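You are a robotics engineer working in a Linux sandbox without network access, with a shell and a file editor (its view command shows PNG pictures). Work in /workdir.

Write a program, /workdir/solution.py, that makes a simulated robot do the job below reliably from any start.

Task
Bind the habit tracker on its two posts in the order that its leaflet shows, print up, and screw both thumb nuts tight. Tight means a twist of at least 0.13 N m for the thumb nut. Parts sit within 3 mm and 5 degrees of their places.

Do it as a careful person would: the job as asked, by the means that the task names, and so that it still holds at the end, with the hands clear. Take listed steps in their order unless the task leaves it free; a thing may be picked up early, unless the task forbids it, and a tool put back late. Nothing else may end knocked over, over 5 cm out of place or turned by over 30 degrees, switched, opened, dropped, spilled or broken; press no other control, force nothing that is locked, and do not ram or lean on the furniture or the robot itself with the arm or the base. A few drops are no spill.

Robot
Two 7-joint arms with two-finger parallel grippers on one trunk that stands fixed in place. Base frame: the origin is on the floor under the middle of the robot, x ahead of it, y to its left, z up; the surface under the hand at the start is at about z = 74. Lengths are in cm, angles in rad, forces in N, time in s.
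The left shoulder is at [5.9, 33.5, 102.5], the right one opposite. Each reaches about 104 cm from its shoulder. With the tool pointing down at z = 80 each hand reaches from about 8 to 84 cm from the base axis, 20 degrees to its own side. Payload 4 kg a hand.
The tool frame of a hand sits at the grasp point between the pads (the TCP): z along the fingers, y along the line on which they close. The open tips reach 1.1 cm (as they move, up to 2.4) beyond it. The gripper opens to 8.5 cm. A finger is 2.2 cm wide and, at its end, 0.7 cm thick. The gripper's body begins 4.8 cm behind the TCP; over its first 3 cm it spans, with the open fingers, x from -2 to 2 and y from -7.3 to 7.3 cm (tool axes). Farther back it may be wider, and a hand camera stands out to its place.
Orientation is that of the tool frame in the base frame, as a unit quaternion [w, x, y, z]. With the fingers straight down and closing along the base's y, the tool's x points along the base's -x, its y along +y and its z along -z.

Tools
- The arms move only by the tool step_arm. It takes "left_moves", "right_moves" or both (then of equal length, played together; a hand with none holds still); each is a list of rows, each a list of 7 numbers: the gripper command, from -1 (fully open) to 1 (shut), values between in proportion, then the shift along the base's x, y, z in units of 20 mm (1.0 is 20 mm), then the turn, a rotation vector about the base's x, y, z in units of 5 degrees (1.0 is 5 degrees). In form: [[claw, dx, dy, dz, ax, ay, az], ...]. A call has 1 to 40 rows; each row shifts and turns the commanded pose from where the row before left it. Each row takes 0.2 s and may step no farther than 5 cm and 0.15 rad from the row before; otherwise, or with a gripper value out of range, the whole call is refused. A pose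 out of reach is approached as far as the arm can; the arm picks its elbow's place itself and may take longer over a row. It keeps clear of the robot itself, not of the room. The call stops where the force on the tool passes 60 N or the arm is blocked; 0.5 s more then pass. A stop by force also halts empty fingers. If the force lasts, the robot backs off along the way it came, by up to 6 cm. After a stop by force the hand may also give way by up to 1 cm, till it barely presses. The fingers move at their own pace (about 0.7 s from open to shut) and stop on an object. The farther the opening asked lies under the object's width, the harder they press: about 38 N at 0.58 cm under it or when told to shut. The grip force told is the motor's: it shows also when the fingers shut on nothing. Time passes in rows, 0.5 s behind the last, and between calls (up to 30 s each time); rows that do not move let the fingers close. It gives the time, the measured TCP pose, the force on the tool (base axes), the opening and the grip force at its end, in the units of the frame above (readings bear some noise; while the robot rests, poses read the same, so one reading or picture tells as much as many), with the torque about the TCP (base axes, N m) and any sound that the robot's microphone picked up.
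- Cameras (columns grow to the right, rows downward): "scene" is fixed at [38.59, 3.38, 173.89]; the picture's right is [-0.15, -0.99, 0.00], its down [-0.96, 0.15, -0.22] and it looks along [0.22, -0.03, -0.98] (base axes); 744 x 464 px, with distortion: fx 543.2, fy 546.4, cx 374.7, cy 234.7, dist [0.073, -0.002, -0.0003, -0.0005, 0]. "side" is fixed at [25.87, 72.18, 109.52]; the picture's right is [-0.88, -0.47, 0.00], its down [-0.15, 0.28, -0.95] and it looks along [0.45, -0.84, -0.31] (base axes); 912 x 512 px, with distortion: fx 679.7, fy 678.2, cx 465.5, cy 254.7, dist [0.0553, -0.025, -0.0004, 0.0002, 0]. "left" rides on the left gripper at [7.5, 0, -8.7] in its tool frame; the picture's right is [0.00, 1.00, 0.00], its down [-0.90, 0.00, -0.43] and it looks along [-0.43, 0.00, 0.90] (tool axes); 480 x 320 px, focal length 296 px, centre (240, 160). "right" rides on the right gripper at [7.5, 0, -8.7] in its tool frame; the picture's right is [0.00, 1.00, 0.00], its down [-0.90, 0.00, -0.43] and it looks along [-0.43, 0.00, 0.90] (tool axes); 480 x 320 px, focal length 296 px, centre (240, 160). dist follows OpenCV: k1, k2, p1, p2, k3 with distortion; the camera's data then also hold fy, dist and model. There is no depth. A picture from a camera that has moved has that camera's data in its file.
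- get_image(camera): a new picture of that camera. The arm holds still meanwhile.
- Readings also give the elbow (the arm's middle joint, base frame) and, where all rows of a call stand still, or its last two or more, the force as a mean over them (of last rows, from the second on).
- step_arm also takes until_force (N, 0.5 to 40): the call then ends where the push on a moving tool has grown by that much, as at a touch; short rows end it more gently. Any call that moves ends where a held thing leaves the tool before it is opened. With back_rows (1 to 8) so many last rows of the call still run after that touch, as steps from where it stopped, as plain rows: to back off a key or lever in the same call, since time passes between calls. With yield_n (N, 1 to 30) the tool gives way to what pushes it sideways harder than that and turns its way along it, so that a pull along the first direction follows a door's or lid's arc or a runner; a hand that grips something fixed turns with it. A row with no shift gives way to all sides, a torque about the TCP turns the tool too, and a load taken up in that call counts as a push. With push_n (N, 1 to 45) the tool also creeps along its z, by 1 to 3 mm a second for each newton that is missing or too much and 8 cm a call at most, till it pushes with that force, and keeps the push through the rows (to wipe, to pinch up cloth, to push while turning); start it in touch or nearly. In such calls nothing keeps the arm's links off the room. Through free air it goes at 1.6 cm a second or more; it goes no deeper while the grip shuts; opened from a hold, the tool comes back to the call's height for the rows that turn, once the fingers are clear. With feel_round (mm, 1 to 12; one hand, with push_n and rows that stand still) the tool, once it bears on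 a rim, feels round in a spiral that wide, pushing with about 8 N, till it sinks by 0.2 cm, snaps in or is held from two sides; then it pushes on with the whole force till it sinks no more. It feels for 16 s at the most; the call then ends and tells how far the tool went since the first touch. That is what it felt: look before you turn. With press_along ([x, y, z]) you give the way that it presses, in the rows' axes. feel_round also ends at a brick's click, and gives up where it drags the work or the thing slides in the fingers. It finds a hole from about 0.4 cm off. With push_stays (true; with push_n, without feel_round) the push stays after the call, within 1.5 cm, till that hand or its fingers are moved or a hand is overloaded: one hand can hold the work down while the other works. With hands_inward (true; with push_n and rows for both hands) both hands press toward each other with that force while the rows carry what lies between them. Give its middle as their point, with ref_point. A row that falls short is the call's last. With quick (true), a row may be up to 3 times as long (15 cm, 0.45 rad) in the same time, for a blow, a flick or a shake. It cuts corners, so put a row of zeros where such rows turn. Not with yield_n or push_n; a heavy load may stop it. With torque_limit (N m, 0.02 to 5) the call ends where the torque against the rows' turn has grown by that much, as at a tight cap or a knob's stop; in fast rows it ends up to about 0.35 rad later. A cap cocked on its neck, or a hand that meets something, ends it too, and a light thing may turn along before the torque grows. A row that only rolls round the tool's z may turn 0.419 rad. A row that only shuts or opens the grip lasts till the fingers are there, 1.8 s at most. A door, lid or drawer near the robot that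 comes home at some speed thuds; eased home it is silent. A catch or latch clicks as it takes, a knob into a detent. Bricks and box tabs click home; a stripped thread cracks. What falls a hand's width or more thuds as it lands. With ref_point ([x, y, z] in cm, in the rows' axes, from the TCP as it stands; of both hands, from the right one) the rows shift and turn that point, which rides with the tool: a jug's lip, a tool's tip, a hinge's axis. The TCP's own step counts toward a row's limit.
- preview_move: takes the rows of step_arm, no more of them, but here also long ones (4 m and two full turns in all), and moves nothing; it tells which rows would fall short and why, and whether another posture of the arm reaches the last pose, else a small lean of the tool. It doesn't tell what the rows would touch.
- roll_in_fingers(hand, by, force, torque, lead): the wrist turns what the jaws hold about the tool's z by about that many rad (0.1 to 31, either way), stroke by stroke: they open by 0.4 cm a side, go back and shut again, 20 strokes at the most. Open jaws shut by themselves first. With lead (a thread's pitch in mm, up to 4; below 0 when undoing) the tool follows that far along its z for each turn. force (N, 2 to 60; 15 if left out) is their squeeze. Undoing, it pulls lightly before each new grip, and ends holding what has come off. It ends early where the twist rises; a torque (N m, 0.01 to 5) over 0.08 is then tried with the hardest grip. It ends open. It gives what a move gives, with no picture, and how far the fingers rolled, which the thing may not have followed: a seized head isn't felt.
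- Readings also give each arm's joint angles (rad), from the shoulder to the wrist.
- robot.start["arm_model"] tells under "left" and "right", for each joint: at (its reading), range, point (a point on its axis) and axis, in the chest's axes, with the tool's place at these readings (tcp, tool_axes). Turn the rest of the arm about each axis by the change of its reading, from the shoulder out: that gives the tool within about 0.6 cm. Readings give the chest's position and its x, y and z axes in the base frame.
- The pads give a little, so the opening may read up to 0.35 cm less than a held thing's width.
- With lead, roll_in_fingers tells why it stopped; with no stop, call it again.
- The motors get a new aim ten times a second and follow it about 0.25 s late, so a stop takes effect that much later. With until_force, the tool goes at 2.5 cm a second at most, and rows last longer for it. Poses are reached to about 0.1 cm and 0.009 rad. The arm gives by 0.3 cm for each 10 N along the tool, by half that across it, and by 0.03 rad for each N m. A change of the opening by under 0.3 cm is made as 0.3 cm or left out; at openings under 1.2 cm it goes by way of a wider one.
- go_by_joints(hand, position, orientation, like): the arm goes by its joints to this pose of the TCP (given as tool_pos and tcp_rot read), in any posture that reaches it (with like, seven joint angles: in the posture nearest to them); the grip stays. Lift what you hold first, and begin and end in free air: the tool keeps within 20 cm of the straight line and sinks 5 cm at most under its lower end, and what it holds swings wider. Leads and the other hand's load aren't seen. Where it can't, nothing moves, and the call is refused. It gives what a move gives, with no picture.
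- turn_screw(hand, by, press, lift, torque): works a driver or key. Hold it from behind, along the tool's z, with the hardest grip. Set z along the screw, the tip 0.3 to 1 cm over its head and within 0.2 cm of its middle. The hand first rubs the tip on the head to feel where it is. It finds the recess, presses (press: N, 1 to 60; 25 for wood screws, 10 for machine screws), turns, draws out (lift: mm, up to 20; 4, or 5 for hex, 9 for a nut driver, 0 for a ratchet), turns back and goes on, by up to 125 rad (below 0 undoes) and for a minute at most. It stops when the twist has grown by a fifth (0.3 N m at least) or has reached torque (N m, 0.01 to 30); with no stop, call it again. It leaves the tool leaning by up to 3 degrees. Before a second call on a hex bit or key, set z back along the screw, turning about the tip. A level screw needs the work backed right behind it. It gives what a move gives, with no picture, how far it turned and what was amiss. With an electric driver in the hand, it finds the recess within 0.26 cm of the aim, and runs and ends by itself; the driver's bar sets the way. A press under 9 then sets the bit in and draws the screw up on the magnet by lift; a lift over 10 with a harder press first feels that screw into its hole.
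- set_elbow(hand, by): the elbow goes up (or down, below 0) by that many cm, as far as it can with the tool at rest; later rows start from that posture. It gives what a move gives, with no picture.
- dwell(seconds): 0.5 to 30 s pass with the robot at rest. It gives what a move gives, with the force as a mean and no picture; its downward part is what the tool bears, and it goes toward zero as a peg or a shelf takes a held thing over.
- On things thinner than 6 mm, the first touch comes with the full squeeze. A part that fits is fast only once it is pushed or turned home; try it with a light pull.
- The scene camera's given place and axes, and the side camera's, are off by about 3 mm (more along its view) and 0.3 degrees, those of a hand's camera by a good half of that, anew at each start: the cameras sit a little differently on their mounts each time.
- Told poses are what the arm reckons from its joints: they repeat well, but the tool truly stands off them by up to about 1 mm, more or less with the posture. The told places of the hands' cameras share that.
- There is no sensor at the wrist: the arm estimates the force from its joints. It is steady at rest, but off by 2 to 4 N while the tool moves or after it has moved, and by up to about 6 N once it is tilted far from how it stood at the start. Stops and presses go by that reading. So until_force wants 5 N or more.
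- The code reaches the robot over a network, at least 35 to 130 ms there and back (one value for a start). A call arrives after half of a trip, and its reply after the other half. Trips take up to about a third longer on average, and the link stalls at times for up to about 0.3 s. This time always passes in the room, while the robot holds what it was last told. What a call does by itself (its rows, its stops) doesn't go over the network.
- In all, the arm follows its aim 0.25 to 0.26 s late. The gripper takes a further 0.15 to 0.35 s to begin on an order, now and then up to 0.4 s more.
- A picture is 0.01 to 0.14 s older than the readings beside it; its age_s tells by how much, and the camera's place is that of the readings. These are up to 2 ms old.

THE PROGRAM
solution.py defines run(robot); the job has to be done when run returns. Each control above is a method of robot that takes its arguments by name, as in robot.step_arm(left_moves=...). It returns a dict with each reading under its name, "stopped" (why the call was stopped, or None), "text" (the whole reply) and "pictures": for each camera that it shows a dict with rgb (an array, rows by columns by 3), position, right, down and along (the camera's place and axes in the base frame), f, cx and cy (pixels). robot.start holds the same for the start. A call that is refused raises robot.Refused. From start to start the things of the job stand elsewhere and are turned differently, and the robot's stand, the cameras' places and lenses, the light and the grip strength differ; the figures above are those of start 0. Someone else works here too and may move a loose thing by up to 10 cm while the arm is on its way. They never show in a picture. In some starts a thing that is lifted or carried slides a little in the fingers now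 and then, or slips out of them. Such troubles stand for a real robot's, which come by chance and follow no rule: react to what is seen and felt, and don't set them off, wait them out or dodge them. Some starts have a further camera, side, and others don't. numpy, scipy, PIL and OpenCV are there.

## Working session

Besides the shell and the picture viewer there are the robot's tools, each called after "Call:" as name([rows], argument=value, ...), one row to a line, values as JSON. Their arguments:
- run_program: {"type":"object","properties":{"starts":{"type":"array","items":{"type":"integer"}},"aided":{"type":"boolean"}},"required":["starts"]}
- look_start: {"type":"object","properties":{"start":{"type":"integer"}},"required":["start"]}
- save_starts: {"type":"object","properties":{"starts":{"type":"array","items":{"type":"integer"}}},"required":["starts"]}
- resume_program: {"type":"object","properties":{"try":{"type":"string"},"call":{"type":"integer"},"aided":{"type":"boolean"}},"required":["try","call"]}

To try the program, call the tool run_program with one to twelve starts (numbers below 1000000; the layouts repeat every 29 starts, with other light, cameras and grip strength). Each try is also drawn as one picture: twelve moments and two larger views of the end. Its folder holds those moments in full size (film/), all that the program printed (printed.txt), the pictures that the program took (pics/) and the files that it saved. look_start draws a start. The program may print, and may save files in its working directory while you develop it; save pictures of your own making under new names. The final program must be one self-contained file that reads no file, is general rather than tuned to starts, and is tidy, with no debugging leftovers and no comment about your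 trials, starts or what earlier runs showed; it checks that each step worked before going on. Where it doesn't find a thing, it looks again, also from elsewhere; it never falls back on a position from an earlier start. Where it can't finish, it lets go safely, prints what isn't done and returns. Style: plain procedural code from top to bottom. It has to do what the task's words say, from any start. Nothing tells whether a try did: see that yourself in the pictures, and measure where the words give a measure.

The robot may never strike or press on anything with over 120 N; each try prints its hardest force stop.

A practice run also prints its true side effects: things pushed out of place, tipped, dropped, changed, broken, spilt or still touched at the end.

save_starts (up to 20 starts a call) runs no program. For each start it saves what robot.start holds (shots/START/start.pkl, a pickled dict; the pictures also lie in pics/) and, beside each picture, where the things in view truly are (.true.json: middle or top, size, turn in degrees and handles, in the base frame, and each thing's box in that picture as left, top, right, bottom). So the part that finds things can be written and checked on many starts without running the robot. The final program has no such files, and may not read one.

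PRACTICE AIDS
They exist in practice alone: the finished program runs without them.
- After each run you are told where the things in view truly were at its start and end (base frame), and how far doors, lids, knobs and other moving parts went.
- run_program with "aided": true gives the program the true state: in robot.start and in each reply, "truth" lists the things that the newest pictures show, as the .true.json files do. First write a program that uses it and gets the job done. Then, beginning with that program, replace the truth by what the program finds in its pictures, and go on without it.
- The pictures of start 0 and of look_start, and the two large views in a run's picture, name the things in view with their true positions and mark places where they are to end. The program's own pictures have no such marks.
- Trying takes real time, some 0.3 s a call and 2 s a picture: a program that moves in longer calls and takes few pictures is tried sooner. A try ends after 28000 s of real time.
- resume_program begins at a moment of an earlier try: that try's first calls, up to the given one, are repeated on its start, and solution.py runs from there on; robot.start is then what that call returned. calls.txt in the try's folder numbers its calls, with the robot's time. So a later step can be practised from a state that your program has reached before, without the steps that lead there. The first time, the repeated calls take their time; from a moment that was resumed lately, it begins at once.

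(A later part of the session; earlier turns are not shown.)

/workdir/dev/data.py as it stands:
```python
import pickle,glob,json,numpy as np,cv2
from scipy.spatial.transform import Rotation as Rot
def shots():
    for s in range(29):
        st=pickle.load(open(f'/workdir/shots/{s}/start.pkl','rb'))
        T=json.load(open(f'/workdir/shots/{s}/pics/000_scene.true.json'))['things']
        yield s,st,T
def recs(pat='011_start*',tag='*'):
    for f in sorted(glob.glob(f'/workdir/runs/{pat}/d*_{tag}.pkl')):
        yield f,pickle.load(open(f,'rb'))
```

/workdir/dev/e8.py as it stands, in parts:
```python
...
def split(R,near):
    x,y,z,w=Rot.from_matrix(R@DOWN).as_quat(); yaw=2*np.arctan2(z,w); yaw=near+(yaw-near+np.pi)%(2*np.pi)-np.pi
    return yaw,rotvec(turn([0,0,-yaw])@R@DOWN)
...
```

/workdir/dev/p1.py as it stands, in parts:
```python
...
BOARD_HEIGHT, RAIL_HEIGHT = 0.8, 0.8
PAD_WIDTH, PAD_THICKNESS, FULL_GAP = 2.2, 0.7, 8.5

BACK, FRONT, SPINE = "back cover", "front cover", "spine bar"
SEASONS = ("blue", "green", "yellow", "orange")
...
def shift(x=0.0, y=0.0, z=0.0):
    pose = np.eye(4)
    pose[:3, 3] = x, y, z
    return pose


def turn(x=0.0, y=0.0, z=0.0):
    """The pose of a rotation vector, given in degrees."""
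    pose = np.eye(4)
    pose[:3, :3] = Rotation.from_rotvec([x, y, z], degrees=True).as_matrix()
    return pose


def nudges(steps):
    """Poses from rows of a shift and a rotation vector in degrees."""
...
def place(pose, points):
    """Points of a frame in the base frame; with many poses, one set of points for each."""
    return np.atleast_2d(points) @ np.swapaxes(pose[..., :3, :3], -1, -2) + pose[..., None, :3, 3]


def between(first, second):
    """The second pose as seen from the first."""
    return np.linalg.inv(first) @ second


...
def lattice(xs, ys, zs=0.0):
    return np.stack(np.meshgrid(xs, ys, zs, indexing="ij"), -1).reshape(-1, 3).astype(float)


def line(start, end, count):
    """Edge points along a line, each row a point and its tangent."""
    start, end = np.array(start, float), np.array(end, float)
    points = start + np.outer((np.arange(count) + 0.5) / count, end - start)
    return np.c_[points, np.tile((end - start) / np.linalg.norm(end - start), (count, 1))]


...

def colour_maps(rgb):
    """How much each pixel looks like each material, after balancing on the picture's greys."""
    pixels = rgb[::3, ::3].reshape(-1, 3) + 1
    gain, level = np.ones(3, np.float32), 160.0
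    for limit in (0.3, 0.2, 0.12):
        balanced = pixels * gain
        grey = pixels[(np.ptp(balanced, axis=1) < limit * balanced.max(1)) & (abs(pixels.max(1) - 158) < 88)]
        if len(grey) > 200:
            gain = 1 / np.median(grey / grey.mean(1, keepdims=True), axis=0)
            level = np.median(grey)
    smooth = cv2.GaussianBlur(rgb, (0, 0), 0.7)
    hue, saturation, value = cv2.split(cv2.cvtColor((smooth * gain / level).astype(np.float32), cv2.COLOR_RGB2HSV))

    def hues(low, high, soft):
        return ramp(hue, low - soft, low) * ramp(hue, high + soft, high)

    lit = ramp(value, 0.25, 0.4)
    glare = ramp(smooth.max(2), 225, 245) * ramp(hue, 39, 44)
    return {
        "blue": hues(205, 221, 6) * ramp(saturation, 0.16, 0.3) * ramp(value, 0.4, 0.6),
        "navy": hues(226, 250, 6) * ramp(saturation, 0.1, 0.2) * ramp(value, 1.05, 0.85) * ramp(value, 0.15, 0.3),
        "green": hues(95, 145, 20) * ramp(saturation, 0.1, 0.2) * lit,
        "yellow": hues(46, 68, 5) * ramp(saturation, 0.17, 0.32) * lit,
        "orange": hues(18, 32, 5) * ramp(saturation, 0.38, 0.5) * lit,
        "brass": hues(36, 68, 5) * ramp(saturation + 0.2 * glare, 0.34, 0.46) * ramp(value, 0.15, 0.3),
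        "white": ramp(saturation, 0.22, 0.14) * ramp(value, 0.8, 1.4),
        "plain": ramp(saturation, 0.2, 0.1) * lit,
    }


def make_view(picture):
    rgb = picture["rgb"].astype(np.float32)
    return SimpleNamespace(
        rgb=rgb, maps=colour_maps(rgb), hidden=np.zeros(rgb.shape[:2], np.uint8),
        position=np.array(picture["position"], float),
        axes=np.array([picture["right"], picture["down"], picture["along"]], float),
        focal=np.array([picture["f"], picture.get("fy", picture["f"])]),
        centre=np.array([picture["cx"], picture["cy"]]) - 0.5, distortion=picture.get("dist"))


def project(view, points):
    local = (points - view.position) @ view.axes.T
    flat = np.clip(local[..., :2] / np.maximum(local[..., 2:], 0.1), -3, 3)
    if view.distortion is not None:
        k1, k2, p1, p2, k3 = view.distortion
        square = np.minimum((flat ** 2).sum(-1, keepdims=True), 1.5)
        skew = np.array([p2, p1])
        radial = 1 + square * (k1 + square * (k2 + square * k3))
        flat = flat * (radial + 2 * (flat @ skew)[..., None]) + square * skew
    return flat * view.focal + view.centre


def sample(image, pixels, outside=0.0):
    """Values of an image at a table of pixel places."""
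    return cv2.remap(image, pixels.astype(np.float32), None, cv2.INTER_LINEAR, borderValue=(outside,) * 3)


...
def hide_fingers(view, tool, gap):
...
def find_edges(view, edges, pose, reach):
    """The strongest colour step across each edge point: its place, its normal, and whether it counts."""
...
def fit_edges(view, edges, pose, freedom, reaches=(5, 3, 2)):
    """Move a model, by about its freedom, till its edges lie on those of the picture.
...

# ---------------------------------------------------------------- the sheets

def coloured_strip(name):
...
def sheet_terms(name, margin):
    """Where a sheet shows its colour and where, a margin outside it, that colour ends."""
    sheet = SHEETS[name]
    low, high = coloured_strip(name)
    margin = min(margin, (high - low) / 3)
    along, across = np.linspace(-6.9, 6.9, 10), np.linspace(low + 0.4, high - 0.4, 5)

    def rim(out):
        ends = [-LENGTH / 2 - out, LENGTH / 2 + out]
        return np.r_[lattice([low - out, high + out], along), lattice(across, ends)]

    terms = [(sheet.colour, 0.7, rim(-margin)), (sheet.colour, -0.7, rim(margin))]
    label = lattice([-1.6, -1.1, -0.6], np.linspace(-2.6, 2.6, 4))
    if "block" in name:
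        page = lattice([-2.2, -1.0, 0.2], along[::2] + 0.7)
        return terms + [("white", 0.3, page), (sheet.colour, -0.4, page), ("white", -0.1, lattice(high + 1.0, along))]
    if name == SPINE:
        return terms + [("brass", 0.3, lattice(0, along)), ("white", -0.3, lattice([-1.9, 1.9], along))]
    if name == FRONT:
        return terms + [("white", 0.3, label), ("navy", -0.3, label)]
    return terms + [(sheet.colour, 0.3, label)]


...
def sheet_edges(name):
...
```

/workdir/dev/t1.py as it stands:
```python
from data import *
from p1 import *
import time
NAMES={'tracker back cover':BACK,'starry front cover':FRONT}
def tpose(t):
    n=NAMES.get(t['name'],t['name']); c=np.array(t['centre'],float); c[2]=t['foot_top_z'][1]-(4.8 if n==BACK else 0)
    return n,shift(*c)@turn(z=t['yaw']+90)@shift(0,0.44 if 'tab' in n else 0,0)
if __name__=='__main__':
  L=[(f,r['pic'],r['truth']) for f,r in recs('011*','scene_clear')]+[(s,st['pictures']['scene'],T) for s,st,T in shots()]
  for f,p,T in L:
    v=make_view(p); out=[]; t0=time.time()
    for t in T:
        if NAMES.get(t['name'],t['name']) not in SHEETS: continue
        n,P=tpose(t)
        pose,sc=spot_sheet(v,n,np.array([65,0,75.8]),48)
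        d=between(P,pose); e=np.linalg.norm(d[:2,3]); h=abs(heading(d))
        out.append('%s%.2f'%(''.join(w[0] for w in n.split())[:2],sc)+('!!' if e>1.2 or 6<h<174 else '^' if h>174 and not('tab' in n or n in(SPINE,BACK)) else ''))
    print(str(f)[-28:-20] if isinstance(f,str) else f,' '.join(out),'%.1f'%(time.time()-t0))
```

View /workdir/dev/m.png

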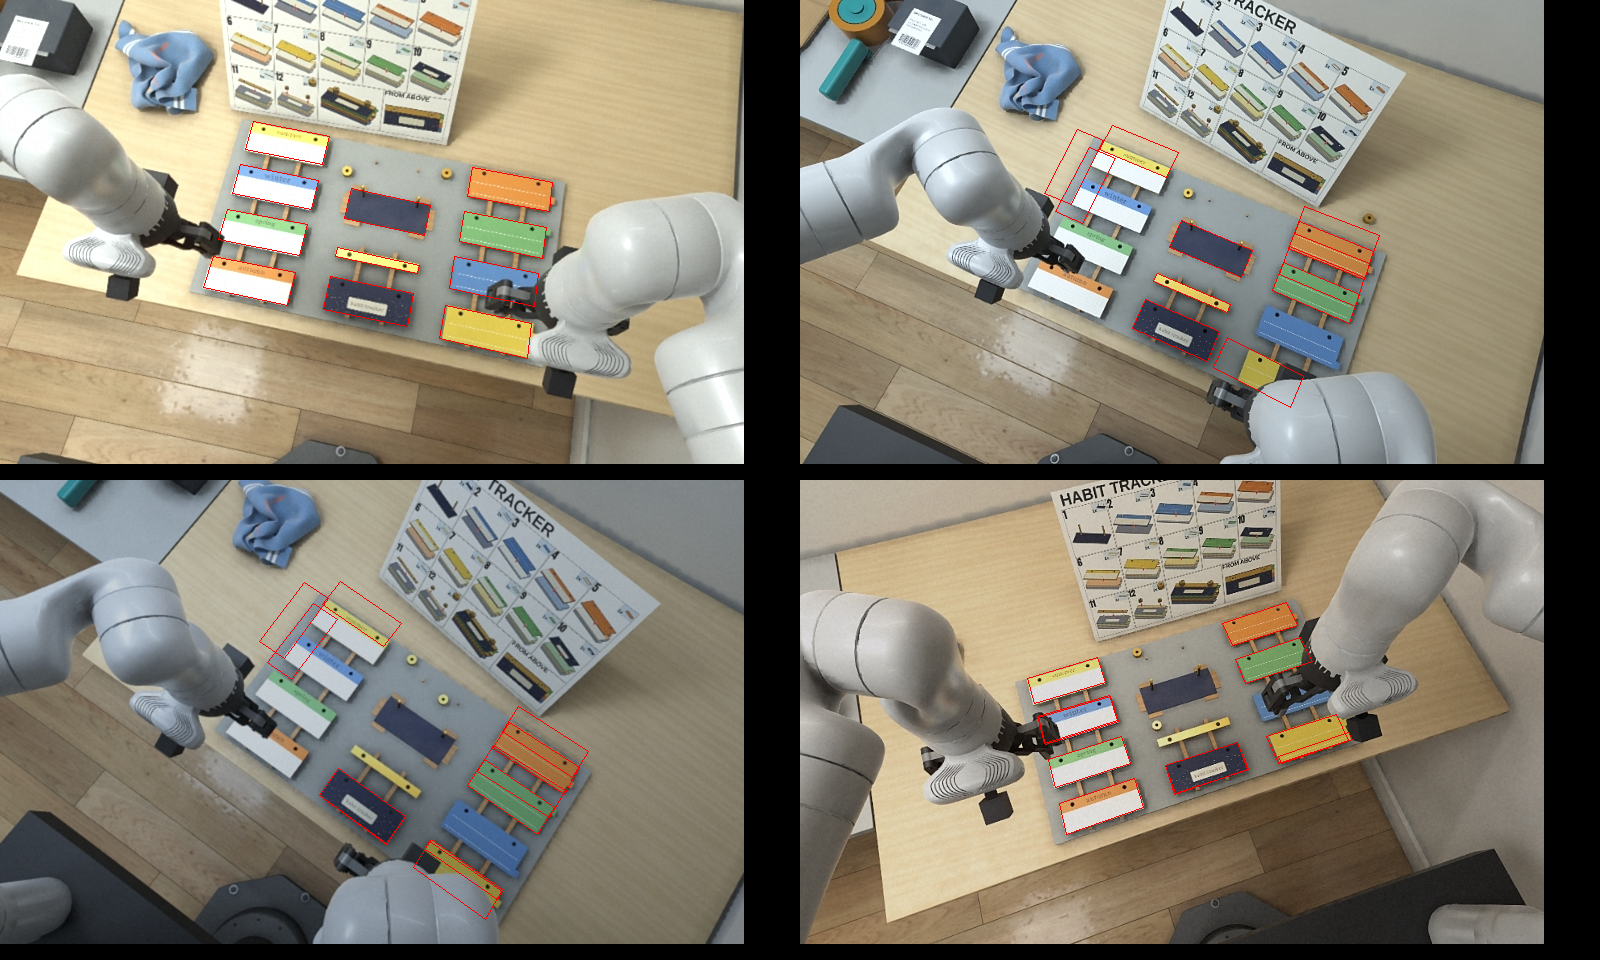

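```bash
cd /workdir/dev; python - <<'E'
from t1 import *
np.set_printoptions(precision=2,suppress=True,linewidth=200)
def wb(rgb):
    px=rgb[::3,::3].reshape(-1,3).astype(np.float32)+1
    px=px[(px.min(1)>70)&(px.max(1)<245)]
    px=px/px.mean(1,keepdims=True)
    px=px[(np.ptp(px,axis=1)<0.35)&(abs(px[:,1]-1)<0.06)]
    warmth=px[:,0]-px[:,2]
    mid=np.percentile(warmth,25)
    for _ in range(4):
        near=abs(warmth-mid)<0.06; mid=np.median(warmth[near])
    return 1/np.median(px[near],0)
def true(p,T):
    v=make_view(p); B=[t for t in T if 'board' in t['name']][0]['centre']
    P=np.r_[lattice(np.arange(-16,16.),[-11,-10.5,10.5,11],0),lattice([-8.8,0,8.8],np.r_[np.arange(14,28.),-np.arange(14,28.)])]+B
    px=project(v,P)[None]; c=sample(v.rgb,px)[0]; c=c[(c.min(1)>70)]
    if len(c)<10: return np.zeros(3),0
    return 1/np.median(c/c.mean(1,keepdims=True),0),np.median(c)
for s,st,T in shots():
    o=[]
    for c in('scene','left','right'):
        p=st['pictures'][c]; g,l=true(p,T); w=wb(p['rgb']); o.append('%s %s %3d'%(g,(w-g)*100,l))
    print(s,' | '.join(o))
for run in('011_start12','011_start26'):
  for cam in('left','right'):
    print(run,cam,[ '%.2f/%.2f/%d'%(g[0],g[2],l) for g,l in [true(r['pic'],r['truth']) for f,r in list(recs(run,cam+'_*'))[:20] if any('board' in t['name'] for t in r['truth'])] if l])
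E
```

```text
0 [0.99 0.98 1.03] [ 0.01  0.69 -0.47] 149 | [0.99 0.97 1.04] [-0.23  0.13  0.19] 141 | [0.93 1.   1.09] [-0.22  0.04  0.29] 156
1 [0.99 1.   1.01] [ 0.01  0.48 -0.33] 175 | [1.03 1.   0.98] [-0.2   0.14  0.12] 151 | [1.02 0.99 0.99] [-0.15  0.09  0.1 ] 230
2 [0.98 0.98 1.04] [-0.58  0.37  0.3 ] 131 | [0.97 0.99 1.05] [ 0.08  0.1  -0.11] 156 | [0.9  0.95 1.19] [  7.98   5.8  -18.09] 193
3 [1.   0.97 1.03] [-0.02  0.75 -0.77] 161 | [0.99 0.99 1.02] [-0.27  0.14  0.24] 141 | [0.98 0.98 1.04] [-0.28  0.12  0.27] 169
4 [1.   1.   1.01] [ 0.4   0.68 -1.07] 151 | [0.96 1.   1.05] [-0.02 -0.04  0.02] 146 | [0.96 0.99 1.06] [-0.17  0.07  0.21] 169
5 [0.99 0.99 1.01] [ 0.39  0.87 -1.26] 138 | [0.98 0.98 1.04] [-0.05  0.13 -0.05] 137 | [0.94 0.99 1.09] [ 0.02 -0.01 -0.1 ] 168
6 [0.99 0.99 1.02] [ 0.08  0.77 -0.72] 163 | [1.   1.   1.01] [-0.05 -0.01  0.05] 189 | [0.98 0.99 1.04] [-0.18  0.05  0.15] 180
7 [0.96 0.98 1.06] [ 0.03  0.74 -0.64] 134 | [0.99 0.98 1.04] [ 0.22  0.32 -0.46] 138 | [0.95 0.99 1.07] [-0.03 -0.02  0.1 ] 186
8 [0.97 0.98 1.05] [ 0.21  0.7  -0.64] 152 | [0.99 0.97 1.04] [-0.09  0.2   0.02] 150 | [0.93 0.99 1.09] [-0.08  0.01  0.15] 185
9 [0.97 1.   1.03] [ 0.2   0.62 -0.59] 141 | [0.95 1.   1.05] [ 0.22  0.15 -0.46] 120 | [0.97 0.99 1.04] [-0.12  0.04  0.09] 172
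10 [0.96 0.99 1.05] [-0.07  0.9  -0.51] 173 | [1.02 1.01 0.97] [-0.04  0.09  0.03] 145 | [0.99 0.99 1.03] [-0.21  0.09  0.18] 179
11 [0.96 0.99 1.06] [ 0.11  0.76 -0.8 ] 141 | [0.96 0.98 1.06] [-0.29  0.15  0.09] 128 | [0.98 0.99 1.03] [-0.18  0.04  0.17] 166
12 [0.96 0.98 1.06] [ 0.18  0.7  -0.97] 128 | [0.94 0.99 1.09] [ 0.    0.06 -0.17] 116 | [0.98 0.98 1.05] [-0.21 -0.    0.27] 155
13 [1.02 0.98 1.  ] [-0.3   0.73 -0.24] 145 | [1.01 0.98 1.01] [-0.51  0.32  0.43] 117 | [1.03 0.99 0.98] [-0.23  0.11  0.26] 151
14 [0.97 0.98 1.06] [ 0.03  0.75 -0.62] 139 | [0.98 0.97 1.05] [-0.54  0.44  0.06] 121 | [0.97 0.98 1.06] [-0.13  0.02  0.18] 164
15 [1.02 0.99 0.99] [-2.88  0.48  2.33] 157 | [1.   0.99 1.01] [ 0.07 -0.04 -0.06] 161 | [1.01 1.   0.99] [-0.06  0.11  0.05] 200
16 [0.99 0.98 1.03] [ 0.08  0.76 -0.79] 152 | [0.97 0.97 1.06] [ 0.13  0.37 -0.53] 118 | [1.01 0.98 1.01] [-0.12  0.03  0.09] 209
17 [1.   0.98 1.02] [-2.22  0.59  1.66] 154 | [0.99 0.98 1.03] [-0.05  0.08  0.08] 148 | [0.99 0.98 1.03] [-0.02  0.05 -0.11] 177
18 [1.   0.99 1.02] [ 0.23  0.67 -0.68] 153 | [0.98 1.   1.02] [-0.16  0.14  0.09] 132 | [0.95 0.97 1.1 ] [-0.18  0.11  0.21] 155
19 [0.97 1.   1.04] [-0.45  0.62 -0.  ] 164 | [0.98 1.   1.02] [-0.    0.06 -0.05] 164 | [0.98 0.99 1.03] [-0.13  0.1  -0.19] 193
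20 [1.   0.98 1.01] [-0.89  0.56  0.43] 149 | [1.02 0.98 1.  ] [-0.47  0.25  0.24] 123 | [0.98 0.99 1.03] [-0.09  0.04  0.07] 187
21 [0.98 0.99 1.03] [-0.06  0.82 -0.51] 152 | [0.96 0.99 1.06] [-0.17 -0.01  0.19] 161 | [0.97 1.01 1.03] [-0.12  0.04  0.11] 170
22 [1.05 0.98 0.97] [-0.22  0.62 -0.24] 137 | [1.02 0.98 1.  ] [-0.33  0.16  0.17] 144 | [1.02 0.98 0.99] [-0.12  0.07  0.05] 165
23 [0.94 0.99 1.08] [ 0.01  0.66 -0.51] 147 | [0.95 0.99 1.07] [ 0.1   0.21 -0.2 ] 131 | [0.99 0.98 1.03] [-0.11  0.09 -0.09] 160
24 [0.98 0.98 1.03] [ 0.04  0.44 -0.47] 162 | [0.97 0.99 1.04] [ 0.   -0.07  0.08] 149 | [1.   0.99 1.01] [-0.06  0.01  0.15] 173
25 [0.99 0.98 1.04] [ 0.23  0.75 -1.01] 166 | [0.99 0.98 1.03] [-0.16  0.12  0.16] 140 | [0.99 0.98 1.03] [-0.13  0.06  0.07] 165
26 [0.98 1.   1.02] [-1.04  0.5   0.78] 152 | [0.98 0.99 1.03] [-0.42  0.03  0.4 ] 134 | [0.99 0.99 1.02] [-0.09 -0.02  0.15] 161
27 [0.96 0.99 1.06] [ 0.24  0.8  -0.95] 149 | [0.97 0.99 1.04] [ 0.11  0.16 -0.24] 131 | [0.97 0.99 1.04] [-0.08  0.05  0.04] 182
28 [1.08 0.99 0.94] [-0.57  0.5  -0.04] 119 | [1.05 0.99 0.96] [-0.15  0.17  0.11] 138 | [1.05 0.99 0.96] [-0.12  0.01  0.11] 173
011_start12 left ['0.94/1.09/138', '0.93/1.09/136', '0.93/1.10/103', '0.93/1.10/120', '0.93/1.10/111', '0.93/1.10/115', '0.93/1.10/106', '0.93/1.09/157', '0.93/1.09/130', '0.94/1.09/121', '0.93/1.10/116', '0.93/1.10/97', '0.94/1.09/163', '0.93/1.10/123', '0.93/1.09/130']
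011_start12 right ['0.97/1.05/135', '0.97/1.06/122', '0.97/1.05/136', '0.98/1.05/143', '1.40/0.77/137', '1.39/0.76/122', '0.98/1.04/127', '0.97/1.06/138', '0.98/1.05/136', '0.98/1.05/140', '0.98/1.05/144', '0.97/1.06/137', '0.97/1.05/152', '0.98/1.05/153', '0.80/1.54/171', '0.98/1.05/139']
011_start26 left ['0.99/1.03/154', '0.98/1.04/135', '0.97/1.04/125', '0.97/1.04/102', '0.98/1.04/115', '0.97/1.04/126', '0.97/1.04/128', '0.98/1.03/158', '0.98/1.03/129', '0.98/1.03/131', '0.98/1.04/138', '0.98/1.04/133', '0.98/1.03/120', '0.97/1.04/131', '0.98/1.03/126']
011_start26 right ['0.99/1.02/153', '0.98/1.02/144', '0.99/1.02/174', '0.99/1.02/156', '1.41/0.76/166', '1.42/0.75/132', '1.41/0.75/132', '0.99/1.02/173', '0.99/1.02/155', '0.99/1.02/157', '0.90/1.13/161', '0.99/1.02/176', '0.98/1.03/150', '0.98/1.03/152', '0.99/1.02/165', '0.99/1.02/164', '0.83/1.53/179', '0.87/1.29/168']
```

```bash
cd /workdir/dev; cat > t2.py <<'E'
from t1 import *
np.set_printoptions(precision=3,suppress=True,linewidth=200)
def toolpose(now,h):
    w,x,y,z=now[h+'_tcp_rot']; T=shift(*now[h+'_tool_pos']); T[:3,:3]=Rotation.from_quat([x,y,z,w]).as_matrix(); return T
def fedges(g):
    E=[]
    for s in(-1,1):
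        i,o=s*g/2,s*(g/2+0.7)
        E+=[line([0.8,i,1.1],[-0.7,i,1.1],10),line([-1.1,i,0.6],[-1.1,i,-2.3],14),line([1.1,i+s*.1,1.1],[1.1,o-s*.1,1.1],6),line([1.1,o,0.8],[1.1,o,0.0],4)]
    return np.concatenate(E)
if __name__=='__main__':
  D=[];acc=[];R=[]
  for s,st,T in shots():
    for h in('left','right'):
        v=make_view(st['pictures'][h]); tl=toolpose(st,h); E=fedges(st[h+'_finger_gap'])
        v.rgb=np.minimum(v.rgb,110)
        seeds=tl@nudges(np.c_[lattice(*[np.arange(-.6,.61,.1)]*3),np.zeros((13**3,3))])
        best=None
        for d in ([0,0,0],[.2,0,0],[-.2,0,0],[0,.2,0],[0,-.2,0]):
            p,sh=fit_edges(v,E,tl@shift(*d),[.5,.5,.5,1e-3,1e-3,1e-3],(9,5,3,2))
            if best is None or sh>best[1]: best=p,sh
        p,sh=best
        D.append(np.r_[between(tl,p)[:3,3],sh,between(tl,shift(*v.position))[:3,3],st[h+'_finger_gap']])
        f,n,seen,stg=find_edges(v,E,p,2); R.append(((project(v,place(p,E[:,:3]))-f)*n).sum(1))
        # orthographic view of the inner face plane and the side face plane
        o=[]
        for sd in(-1,1):
            X,Z=np.meshgrid(np.arange(2.2,-2.2,-.01),np.arange(2,-3.5,-.01)); P=np.stack([X,X*0+sd*4.265,Z],-1)
            o.append(sample(st['pictures'][h]['rgb'].astype(np.float32),project(v,place(p,P.reshape(-1,3))).reshape(*X.shape,2)))
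        acc.append(np.hstack(o))
  D=np.array(D); print(D.mean(0),D.std(0),np.sort(D[:,3])[:10]); print(np.abs(D[:,:3]).max(0)); print(np.median(R,0).round(1))
  im=np.median(acc,0)[...,::-1].clip(0,160)*1.59; im=im.astype(np.uint8).copy()
  for k in(0,440): cv2.rectangle(im,(k+110,90),(k+330,460),(0,0,255))
  cv2.imwrite('m.png',im)
E
python t2.py
```

```text
[ 0.068 -0.01  -0.077  0.708  7.509 -0.005 -8.749  8.52 ] [0.165 0.143 0.159 0.034 0.097 0.086 0.027 0.01 ] [0.603 0.632 0.641 0.662 0.662 0.676 0.676 0.691 0.691 0.691]
[0.522 0.338 0.449]
[ 0.2 -0.1 -0.1 -0.1 -0.  -0.1 -0.  -0.  -0.  -0.   0.1  0.1  0.1  0.1  0.1  0.   0.1  0.   0.   0.  -0.  -0.  -0.  -0.1  2.   2.   2.   2.   2.   2.  -1.1 -1.  -1.1 -1.2 -0.3  0.  -0.   0.  -0.
 -0.  -0.  -0.  -0.  -0.1 -0.1 -0.1 -0.1 -0.1 -0.  -0.   0.  -0.   0.   0.   0.   0.1  0.1  0.   2.   2.   2.   2.   2.   2.   2.2  2.1  2.   2.1]
```

View /workdir/dev/m.png

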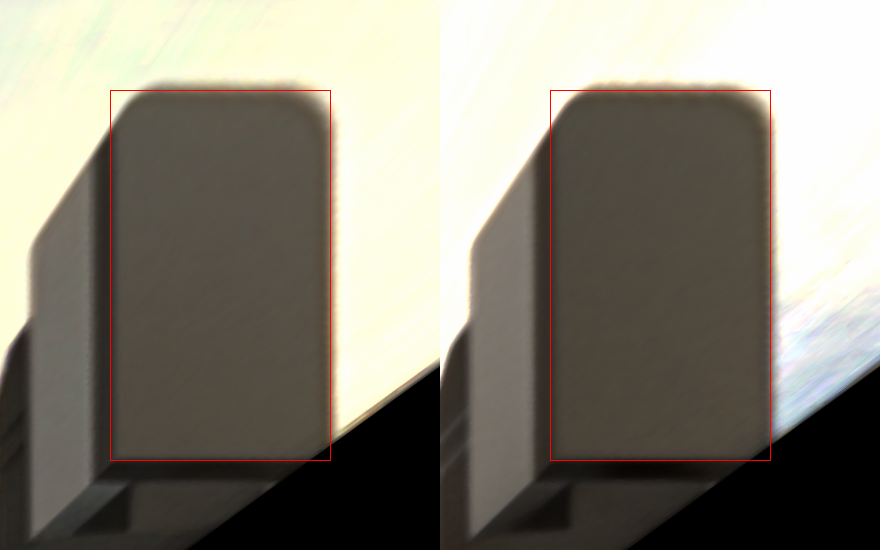

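```bash
cd /workdir/dev; python - <<'E'
import re
s=open('p1.py').read()
a=s.index('def colour_maps'); b=s.index('    def hues(')
s=s[:a]+'''def white_balance(rgb):
    """The gains that make the picture's greys grey; they are its bluest large group of pale pixels."""
    pixels = rgb[::3, ::3].reshape(-1, 3) + 1.0
    pixels = pixels[(pixels.min(1) > 70) & (pixels.max(1) < 245)]
    pixels /= pixels.mean(1, keepdims=True)
    pixels = pixels[(np.ptp(pixels, axis=1) < 0.35) & (abs(pixels[:, 1] - 1) < 0.06)]
    if len(pixels) < 200:
        return np.ones(3)
    warmth = pixels[:, 0] - pixels[:, 2]
    middle = np.percentile(warmth, 25, method="nearest")
    for _ in range(4):
        near = abs(warmth - middle) < 0.06
        middle = np.median(warmth[near])
    return 1 / np.median(pixels[near], axis=0)


def colour_maps(rgb, gain):
    """How much each pixel looks like each material."""
    smooth = cv2.GaussianBlur(rgb, (0, 0), 0.7)
    hue, saturation, value = cv2.split(cv2.cvtColor((smooth * gain).astype(np.float32), cv2.COLOR_RGB2HSV))
    greys = value[(saturation < 0.12) & (value > 70)]
    value = value / (np.median(greys) if len(greys) > 500 else 150)

'''+s[b:]
s=s.replace('''def make_view(picture):
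    rgb = picture["rgb"].astype(np.float32)
    return SimpleNamespace(
        rgb=rgb, maps=colour_maps(rgb), hidden''','''def make_view(picture, gain=None):
    rgb = picture["rgb"].astype(np.float32)
    gain = white_balance(rgb) if gain is None else gain
    return SimpleNamespace(
        rgb=rgb, gain=gain, maps=colour_maps(rgb, gain), hidden''')
s=s.replace('''        return terms + [("brass", 0.3, lattice(0, along)), ("white", -0.3, lattice([-1.9, 1.9], along))]
''','''        return terms + [("brass", 0.3, lattice(0, along)), ("brass", -0.5, lattice([-1.9, 1.9], along))]
''')
s=s.replace('''    return terms + [(sheet.colour, 0.3, label)]
''','''    label = np.r_[label, -label]
    return terms + [(sheet.colour, 0.3, label), ("white", -0.8 if name == BACK else 0.0, label)]
''')
s=s.replace('''# ---------------------------------------------------------------- the sheets
''','''def camera_error(view, tool, gap):
    """How far the open pads seem to stand off their place, in tool axes, and how well they fit."""
    edges = []
    for inner, out in ((gap / 2, 1), (-gap / 2, -1)):
        edges += [line([0.55, inner, 1.1], [-0.55, inner, 1.1], 10), line([-1.1, inner, 0.5], [-1.1, inner, -2.3], 14),
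                  line([1.02, inner + 0.1 * out, 0.9], [1.02, inner + 0.5 * out, 0.9], 6),
                  line([1.1, inner + 0.65 * out, 0.5], [1.1, inner + 0.65 * out, -0.2], 5)]
    fits = [fit_edges(view, np.concatenate(edges), tool @ shift(*start), [0.5, 0.5, 0.5, 0, 0, 0], (8, 5, 3, 2))
            for start in lattice([-0.25, 0, 0.25], [-0.2, 0, 0.2])]
    pose, share = max(fits, key=lambda fit: fit[1])
    return between(tool, pose)[:3, 3], share


# ---------------------------------------------------------------- the sheets
''')
open('p1.py','w').write(s)
E
cat > t2.py <<'E'
from t1 import *
np.set_printoptions(precision=3,suppress=True,linewidth=200)
def toolpose(now,h):
    w,x,y,z=now[h+'_tcp_rot']; T=shift(*now[h+'_tool_pos']); T[:3,:3]=Rotation.from_quat([x,y,z,w]).as_matrix(); return T
def cal(run):
    out={}
    for h in('left','right'):
        f,r=next(recs(run,h+'_back')); v=make_view(r['pic']); e,sh=camera_error(v,toolpose(r['last'],h),r['last'][h+'_finger_gap']); out[h]=(e,v.gain,sh)
    return out
def hview(r,C):
    h=r['cam']; v=make_view(r['pic'],C[h][1]); tl=toolpose(r['last'],h); v.position=v.position-tl[:3,:3]@C[h][0]; hide_fingers(v,tl,r['last'][h+'_finger_gap']); return v,tl
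if __name__=='__main__':
  D=[]; S={}
  for s,st,T in shots():
    for h in('left','right'):
        v=make_view(st['pictures'][h]); tl=toolpose(st,h); e,sh=camera_error(v,tl,st[h+'_finger_gap']); D.append(np.r_[e,sh]); S[s,h]=e
  D=np.array(D); print(D.mean(0),D.std(0),np.sort(D[:,3])[:10])
  for s in(1,2,9,12,25,26):
    run='011_start%d'%s; C=cal(run)
    for h in C:
        E=[]
        for f,r in list(recs(run,h+'_pre'))+list(recs(run,h+'_back')):
            v,tl=hview(r,C); n,P=tpose([t for t in r['truth'] if t['name']==r['name']][0])
            p,sh=fit_edges(v,sheet_edges(n),P,[.5,.5,.5,5,5,3]); d=between(P,p)
            E.append(np.r_[tl[:3,:3].T@(p[:3,3]-P[:3,3]),Rotation.from_matrix(d[:3,:3]).as_rotvec(degrees=True),sh])
        E=np.array(E); print(s,h,C[h][0],round(C[h][2],2),(C[h][0]-S[s,h]),'err',E.mean(0).round(2),E.std(0).round(2))
E
python t2.py; python t1.py | head -6
```

```text
[ 0.031 -0.01  -0.055  0.968] [0.17  0.144 0.155 0.031] [0.829 0.843 0.929 0.929 0.929 0.929 0.943 0.955 0.956 0.957]
1 left [ 0.076 -0.059 -0.134] 0.99 [-0.083  0.075 -0.031] err [ 0.02  0.06 -0.02  0.05 -0.12 -0.1   0.97] [0.04 0.03 0.04 0.44 0.66 0.03 0.06]
1 right [-0.209 -0.04  -0.208] 1.0 [ 0.035  0.173 -0.011] err [ 0.   -0.03  0.08 -0.2  -0.08 -0.15  0.95] [0.04 0.03 0.05 0.38 0.44 0.04 0.08]
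2 left [-0.15  -0.132 -0.009] 0.91 [-0.096  0.11  -0.001] err [ 0.04 -0.11 -0.21  0.15  0.97  0.61  0.91] [0.05 0.03 0.06 0.72 1.18 0.03 0.03]
2 right [-0.038  0.007  0.218] 0.96 [-0.038  0.17   0.016] err [-0.01 -0.01  0.   -0.03 -0.15  0.13  0.96] [0.05 0.01 0.05 0.28 0.35 0.06 0.07]
9 left [ 0.218 -0.146 -0.018] 0.97 [ 0.106 -0.109  0.007] err [ 0.03 -0.04 -0.02 -0.02 -0.1  -0.04  0.96] [0.03 0.02 0.02 0.46 0.72 0.09 0.06]
9 right [ 0.033 -0.135 -0.02 ] 1.0 [-0.021 -0.187 -0.023] err [-0.08  0.11  0.02 -0.17 -0.65  0.02  0.95] [0.05 0.02 0.04 0.37 0.72 0.04 0.08]
12 left [ 0.107  0.051 -0.003] 0.97 [0.093 0.199 0.097] err [-0.04 -0.07  0.01  0.04  0.62 -0.01  0.92] [0.03 0.01 0.05 0.7  0.76 0.03 0.02]
12 right [0.2   0.201 0.037] 0.94 [0.155 0.039 0.009] err [ 0.01  0.04  0.13 -0.39 -0.06 -0.06  0.92] [0.04 0.01 0.07 0.51 0.4  0.01 0.06]
25 left [ 0.254  0.138 -0.187] 0.99 [-0.005  0.109  0.01 ] err [ 0.09  0.   -0.13  0.14  0.27  0.1   0.97] [0.06 0.02 0.04 0.48 0.53 0.05 0.05]
25 right [-0.021  0.185 -0.245] 0.99 [0.107 0.09  0.007] err [-0.01 -0.03  0.01 -0.32  0.08  0.07  0.96] [0.05 0.02 0.05 0.28 0.24 0.05 0.08]
26 left [0.184 0.042 0.084] 0.96 [ 0.187 -0.005  0.089] err [-0.02 -0.04 -0.07 -0.24  0.23 -0.07  0.94] [0.02 0.01 0.02 0.49 0.75 0.04 0.03]
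26 right [ 0.199  0.077 -0.144] 0.97 [ 0.05  -0.229  0.028] err [-0.15  0.08 -0.1  -0.36  0.1  -0.21  0.95] [0.04 0.02 0.05 0.29 0.45 0.03 0.07]
_start1/ bp0.96 bt0.97 op0.95 ot0.96 yp0.97 yt0.93 gp0.96 gt0.96 fc0.93 sb0.95!! bc0.81 1.7
start12/ bp0.97 bt0.94 op0.97 ot0.91 yp0.91 yt0.77 gp0.96 gt0.86 fc0.91 sb0.98!! bc0.69 1.6
_start2/ bp0.99 bt0.96 op0.92 ot0.97 yp0.96 yt0.88 gp0.99 gt0.95 fc0.94 sb1.00 bc0.76 1.2
start25/ bp0.97 bt0.95 op0.91 ot0.95 yp0.96 yt0.83 gp0.96 gt0.91 fc0.92 sb0.97!! bc0.69 1.4
start26/ bp0.95 bt0.95 op0.90 ot0.97 yp0.92 yt0.81 gp0.93 gt0.93 fc0.93 sb0.95!! bc0.71 1.3
_start9/ bp0.99 bt0.92 op0.94 ot0.93 yp0.98 yt0.77 gp0.99 gt0.89 fc0.91 sb0.98!! bc0.69 1.5
```

```bash
cd /workdir/dev; python - <<'E'
from t2 import *
SH={s:st for s,st,T in shots()}
def mount(p,now,h):
    tl=toolpose(now,h); C=shift(*p['position']); C[:3,:3]=np.array([p['right'],p['down'],p['along']]).T; d=between(tl,C)
    return np.r_[d[:3,3],Rotation.from_matrix(d[:3,:3]).as_rotvec(degrees=True)]
for s in(1,9,26):
  for h in('left','right'):
    M=np.array([mount(r['pic'],r['last'],h) for f,r in recs('011_start%d'%s,h+'_*')])
    print(s,h,'start',mount(SH[s]['pictures'][h],SH[s],h),'run',M.mean(0),M.std(0),SH[s]['pictures'][h]['f'])
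print(M[:12])
print(np.mean([mount(st['pictures'][h],st,h) for st in SH.values() for h in('left','right')],0))
E
```

```text
1 left start [  7.61    0.     -8.76  -19.992 -19.988  88.361] run [  7.533   0.101  -8.781 -19.979 -19.939  88.341] [0.028 0.037 0.025 0.068 0.061 0.056] 295.9
1 right start [  7.397  -0.075  -8.725 -20.022 -19.998  88.327] run [  7.43    0.1    -8.726 -19.984 -20.004  88.344] [0.017 0.023 0.034 0.065 0.07  0.051] 295.9
9 left start [  7.4     0.03   -8.78  -20.012 -20.018  88.33 ] run [  7.483  -0.098  -8.782 -19.936 -19.996  88.309] [0.03  0.04  0.031 0.064 0.054 0.062] 295.9
9 right start [  7.623   0.06   -8.725 -20.011 -19.988  88.338] run [  7.561  -0.119  -8.724 -20.027 -19.935  88.347] [0.019 0.021 0.022 0.059 0.06  0.057] 295.9
26 left start [  7.39   -0.055  -8.77  -19.911 -20.109  88.443] run [  7.533  -0.109  -8.768 -19.849 -19.887  88.396] [0.045 0.033 0.038 0.057 0.078 0.063] 295.9
26 right start [  7.573   0.127  -8.735 -19.919 -20.065  88.397] run [  7.619  -0.081  -8.72  -20.12  -20.078  88.396] [0.018 0.018 0.025 0.064 0.049 0.038] 295.9
[[  7.638  -0.136  -8.7   -20.192 -20.074  88.373]
 [  7.596  -0.099  -8.722 -20.013 -20.056  88.37 ]
 [  7.648  -0.062  -8.741 -20.123 -20.096  88.383]
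 [  7.618  -0.096  -8.73  -20.183 -20.033  88.399]
 [  7.578  -0.086  -8.72  -20.202 -20.042  88.446]
 [  7.588  -0.071  -8.721 -20.109 -20.102  88.434]
 [  7.598  -0.091  -8.681 -20.103 -20.137  88.402]
 [  7.628  -0.081  -8.731 -20.105 -20.079  88.445]
 [  7.628  -0.061  -8.711 -20.083 -20.057  88.454]
 [  7.628  -0.061  -8.711 -20.133 -20.108  88.449]
 [  7.608  -0.096  -8.74  -20.175 -20.056  88.438]
 [  7.628  -0.061  -8.711 -20.063 -20.149  88.448]]
[  7.509  -0.005  -8.749 -19.989 -19.981  88.365]
```

```bash
cd /workdir/dev; python - <<'E'
from t2 import *
M=shift(7.5,0,-8.75); a=np.arctan2(.432,.9019); M[:3,:3]=np.array([[0,1,0],[-np.cos(a),0,-np.sin(a)],[-np.sin(a),0,np.cos(a)]]).T; print(np.degrees(a))
def ctool(p):
    C=shift(*p['position']); C[:3,:3]=np.array([p['right'],p['down'],p['along']]).T; return C@np.linalg.inv(M)
for s in(1,9,26):
  for h in('left','right'):
    run='011_start%d'%s
    O,N,I=[np.array([np.r_[ctool(r['pic'])[:3,3],Rotation.from_matrix(ctool(r['pic'])[:3,:3]@np.diag([-1,1,-1])).as_rotvec(degrees=True)] for f,r in recs(run,h+'_'+t)])[:4] for t in('over','near','in')]
    Rd=np.array([r['last'][h+'_tool_pos'] for f,r in recs(run,h+'_near')])[:4]
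    print(s,h,'over',O.mean(0),O.std(0),'\n    near-over',(N-O).mean(0),(N-O).std(0),'\n    in-near',(I-N).mean(0),(I-N).std(0),'read-cam',(Rd-N[:,:3]).mean(0))
E
```

```text
25.593898979073266
1 left over [ 67.76   -1.753  83.006 -11.771  11.84   89.3  ] [0.029 0.034 0.027 0.037 0.058 0.04 ] 
    near-over [ 0.014  0.018 -1.301  0.027 -0.002  0.015] [0.023 0.03  0.022 0.033 0.03  0.005] 
    in-near [-0.015  0.002 -3.241  0.033  0.016 -0.006] [0.021 0.024 0.907 0.04  0.017 0.013] read-cam [ 0.124  0.037 -0.015]
1 right over [ 67.955  -2.624  82.847   0.096   0.067 -89.846] [0.031 0.033 0.042 0.068 0.055 0.006] 
    near-over [ 0.011  0.021 -1.25   0.011 -0.019 -0.01 ] [0.028 0.057 0.012 0.049 0.015 0.024] 
    in-near [-0.02  -0.022 -2.65  -0.013 -0.015 -0.004] [0.036 0.039 0.903 0.049 0.011 0.014] read-cam [-0.082  0.053  0.051]
9 left over [ 62.967  -1.686  83.082 -11.964  11.721  89.423] [0.012 0.057 0.035 0.103 0.032 0.045] 
    near-over [-0.018 -0.03  -1.297 -0.001  0.037 -0.008] [0.025 0.033 0.021 0.038 0.038 0.024] 
    in-near [-0.019  0.003 -3.249  0.04   0.018  0.003] [0.011 0.045 0.931 0.034 0.004 0.024] read-cam [-0.119  0.013 -0.028]
9 right over [ 62.787  -2.382  82.952   0.24    0.127 -89.856] [0.013 0.081 0.027 0.038 0.042 0.027] 
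    near-over [ 0.013 -0.024 -1.284 -0.016 -0.001 -0.004] [0.014 0.04  0.028 0.021 0.002 0.022] 
    in-near [ 0.011 -0.001 -2.664 -0.019  0.012  0.015] [0.04  0.059 0.922 0.025 0.015 0.01 ] read-cam [ 0.11  -0.072  0.054]
26 left over [ 57.874  -7.027  83.011 -11.986  11.936  89.271] [0.024 0.042 0.036 0.052 0.012 0.012] 
    near-over [ 0.043 -0.006 -1.273 -0.043  0.007  0.027] [0.013 0.049 0.056 0.028 0.019 0.016] 
    in-near [-0.045  0.012 -3.265  0.048  0.007  0.014] [0.022 0.043 0.881 0.02  0.01  0.03 ] read-cam [-0.105  0.082 -0.011]
26 right over [ 57.738  -7.434  82.782  -0.118  -0.028 -89.908] [0.02  0.037 0.027 0.022 0.02  0.022] 
    near-over [-0.025 -0.019 -1.298 -0.015 -0.005  0.007] [0.026 0.012 0.022 0.023 0.009 0.03 ] 
    in-near [ 0.033  0.025 -2.625  0.013  0.016 -0.011] [0.029 0.025 0.898 0.032 0.016 0.017] read-cam [ 0.089 -0.109  0.054]
```

```bash
cd /workdir/dev; python - <<'E'
s=open('p1.py').read()
s=s.replace('''def project(view, points):''','''def tool_of(view):
    """The pose of the tool that carries this hand camera, which is steadier than the tool's own reading."""
    camera = shift(*view.position)
    camera[:3, :3] = view.axes.T
    return camera @ np.linalg.inv(shift(*CAMERA_PLACE) @ turn(y=-CAMERA_PITCH) @ turn(z=90))


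def project(view, points):''')
s=s.replace('''PAD_WIDTH, PAD_THICKNESS, FULL_GAP = 2.2, 0.7, 8.5
''','''PAD_WIDTH, PAD_THICKNESS, FULL_GAP = 2.2, 0.7, 8.5
CAMERA_PLACE, CAMERA_PITCH = (7.5, 0.0, -8.75), 25.6
''')
open('p1.py','w').write(s)
s=open('t2.py').read()
s=s.replace("camera_error(v,toolpose(r['last'],h),","camera_error(v,tool_of(v),").replace("tl=toolpose(r['last'],h)","tl=tool_of(v)").replace("tl=toolpose(st,h)","tl=tool_of(v)")
open('t2.py','w').write(s)
E
python t2.py
```

```text
[ 0.005 -0.008 -0.071  0.968] [0.124 0.106 0.153 0.03 ] [0.829 0.857 0.914 0.929 0.939 0.943 0.943 0.956 0.957 0.957]
1 left [ 0.033 -0.136 -0.103] 0.97 [-0.001  0.     0.006] err [ 0.06  0.14 -0.05  0.05 -0.15 -0.1   0.97] [0.04 0.03 0.04 0.44 0.65 0.02 0.05]
1 right [-0.147 -0.146 -0.238] 1.0 [ 0.006  0.001 -0.004] err [-0.06  0.08  0.11 -0.2  -0.12 -0.15  0.95] [0.04 0.03 0.05 0.39 0.47 0.04 0.08]
2 left [-0.148 -0.291 -0.022] 0.99 [ 0.011  0.003 -0.013] err [ 0.04  0.05 -0.2   0.12  0.93  0.61  0.91] [0.04 0.03 0.06 0.68 1.17 0.04 0.03]
2 right [ 0.039 -0.099  0.168] 0.97 [-0.     0.002  0.002] err [-0.09  0.1   0.05 -0.04 -0.22  0.14  0.96] [0.05 0.01 0.05 0.3  0.46 0.06 0.08]
9 left [ 0.207 -0.071 -0.008] 0.97 [ 0.006  0.002 -0.003] err [ 0.04 -0.12 -0.03 -0.01 -0.07 -0.03  0.96] [0.03 0.02 0.02 0.47 0.67 0.09 0.06]
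9 right [-0.081 -0.015 -0.035] 1.0 [ 0.     0.001 -0.002] err [ 0.03 -0.01  0.04 -0.18 -0.57  0.02  0.95] [0.05 0.02 0.04 0.39 0.57 0.03 0.08]
12 left [-0.054 -0.035 -0.094] 0.99 [ 0.002  0.001 -0.003] err [0.12 0.01 0.1  0.02 0.67 0.   0.92] [0.02 0.01 0.05 0.67 0.74 0.06 0.02]
12 right [0.134 0.098 0.008] 0.91 [-0.005  0.003 -0.006] err [ 0.08  0.14  0.16 -0.39 -0.03 -0.06  0.93] [0.04 0.01 0.07 0.5  0.38 0.02 0.06]
25 left [ 0.149  0.077 -0.207] 0.97 [-0.001 -0.001  0.005] err [ 0.2   0.07 -0.11  0.14  0.24  0.1   0.97] [0.06 0.02 0.04 0.48 0.55 0.04 0.05]
25 right [-0.053  0.065 -0.296] 0.99 [-0.001  0.001  0.005] err [ 0.02  0.09  0.06 -0.32  0.09  0.07  0.96] [0.05 0.02 0.05 0.28 0.25 0.05 0.08]
26 left [0.094 0.132 0.01 ] 0.96 [-0.001 -0.003  0.008] err [ 0.07 -0.12  0.   -0.24  0.24 -0.07  0.94] [0.02 0.01 0.02 0.49 0.76 0.04 0.03]
26 right [ 0.071  0.201 -0.184] 0.97 [0.008 0.003 0.018] err [-0.02 -0.04 -0.06 -0.35  0.15 -0.21  0.95] [0.04 0.02 0.05 0.28 0.48 0.04 0.07]
```

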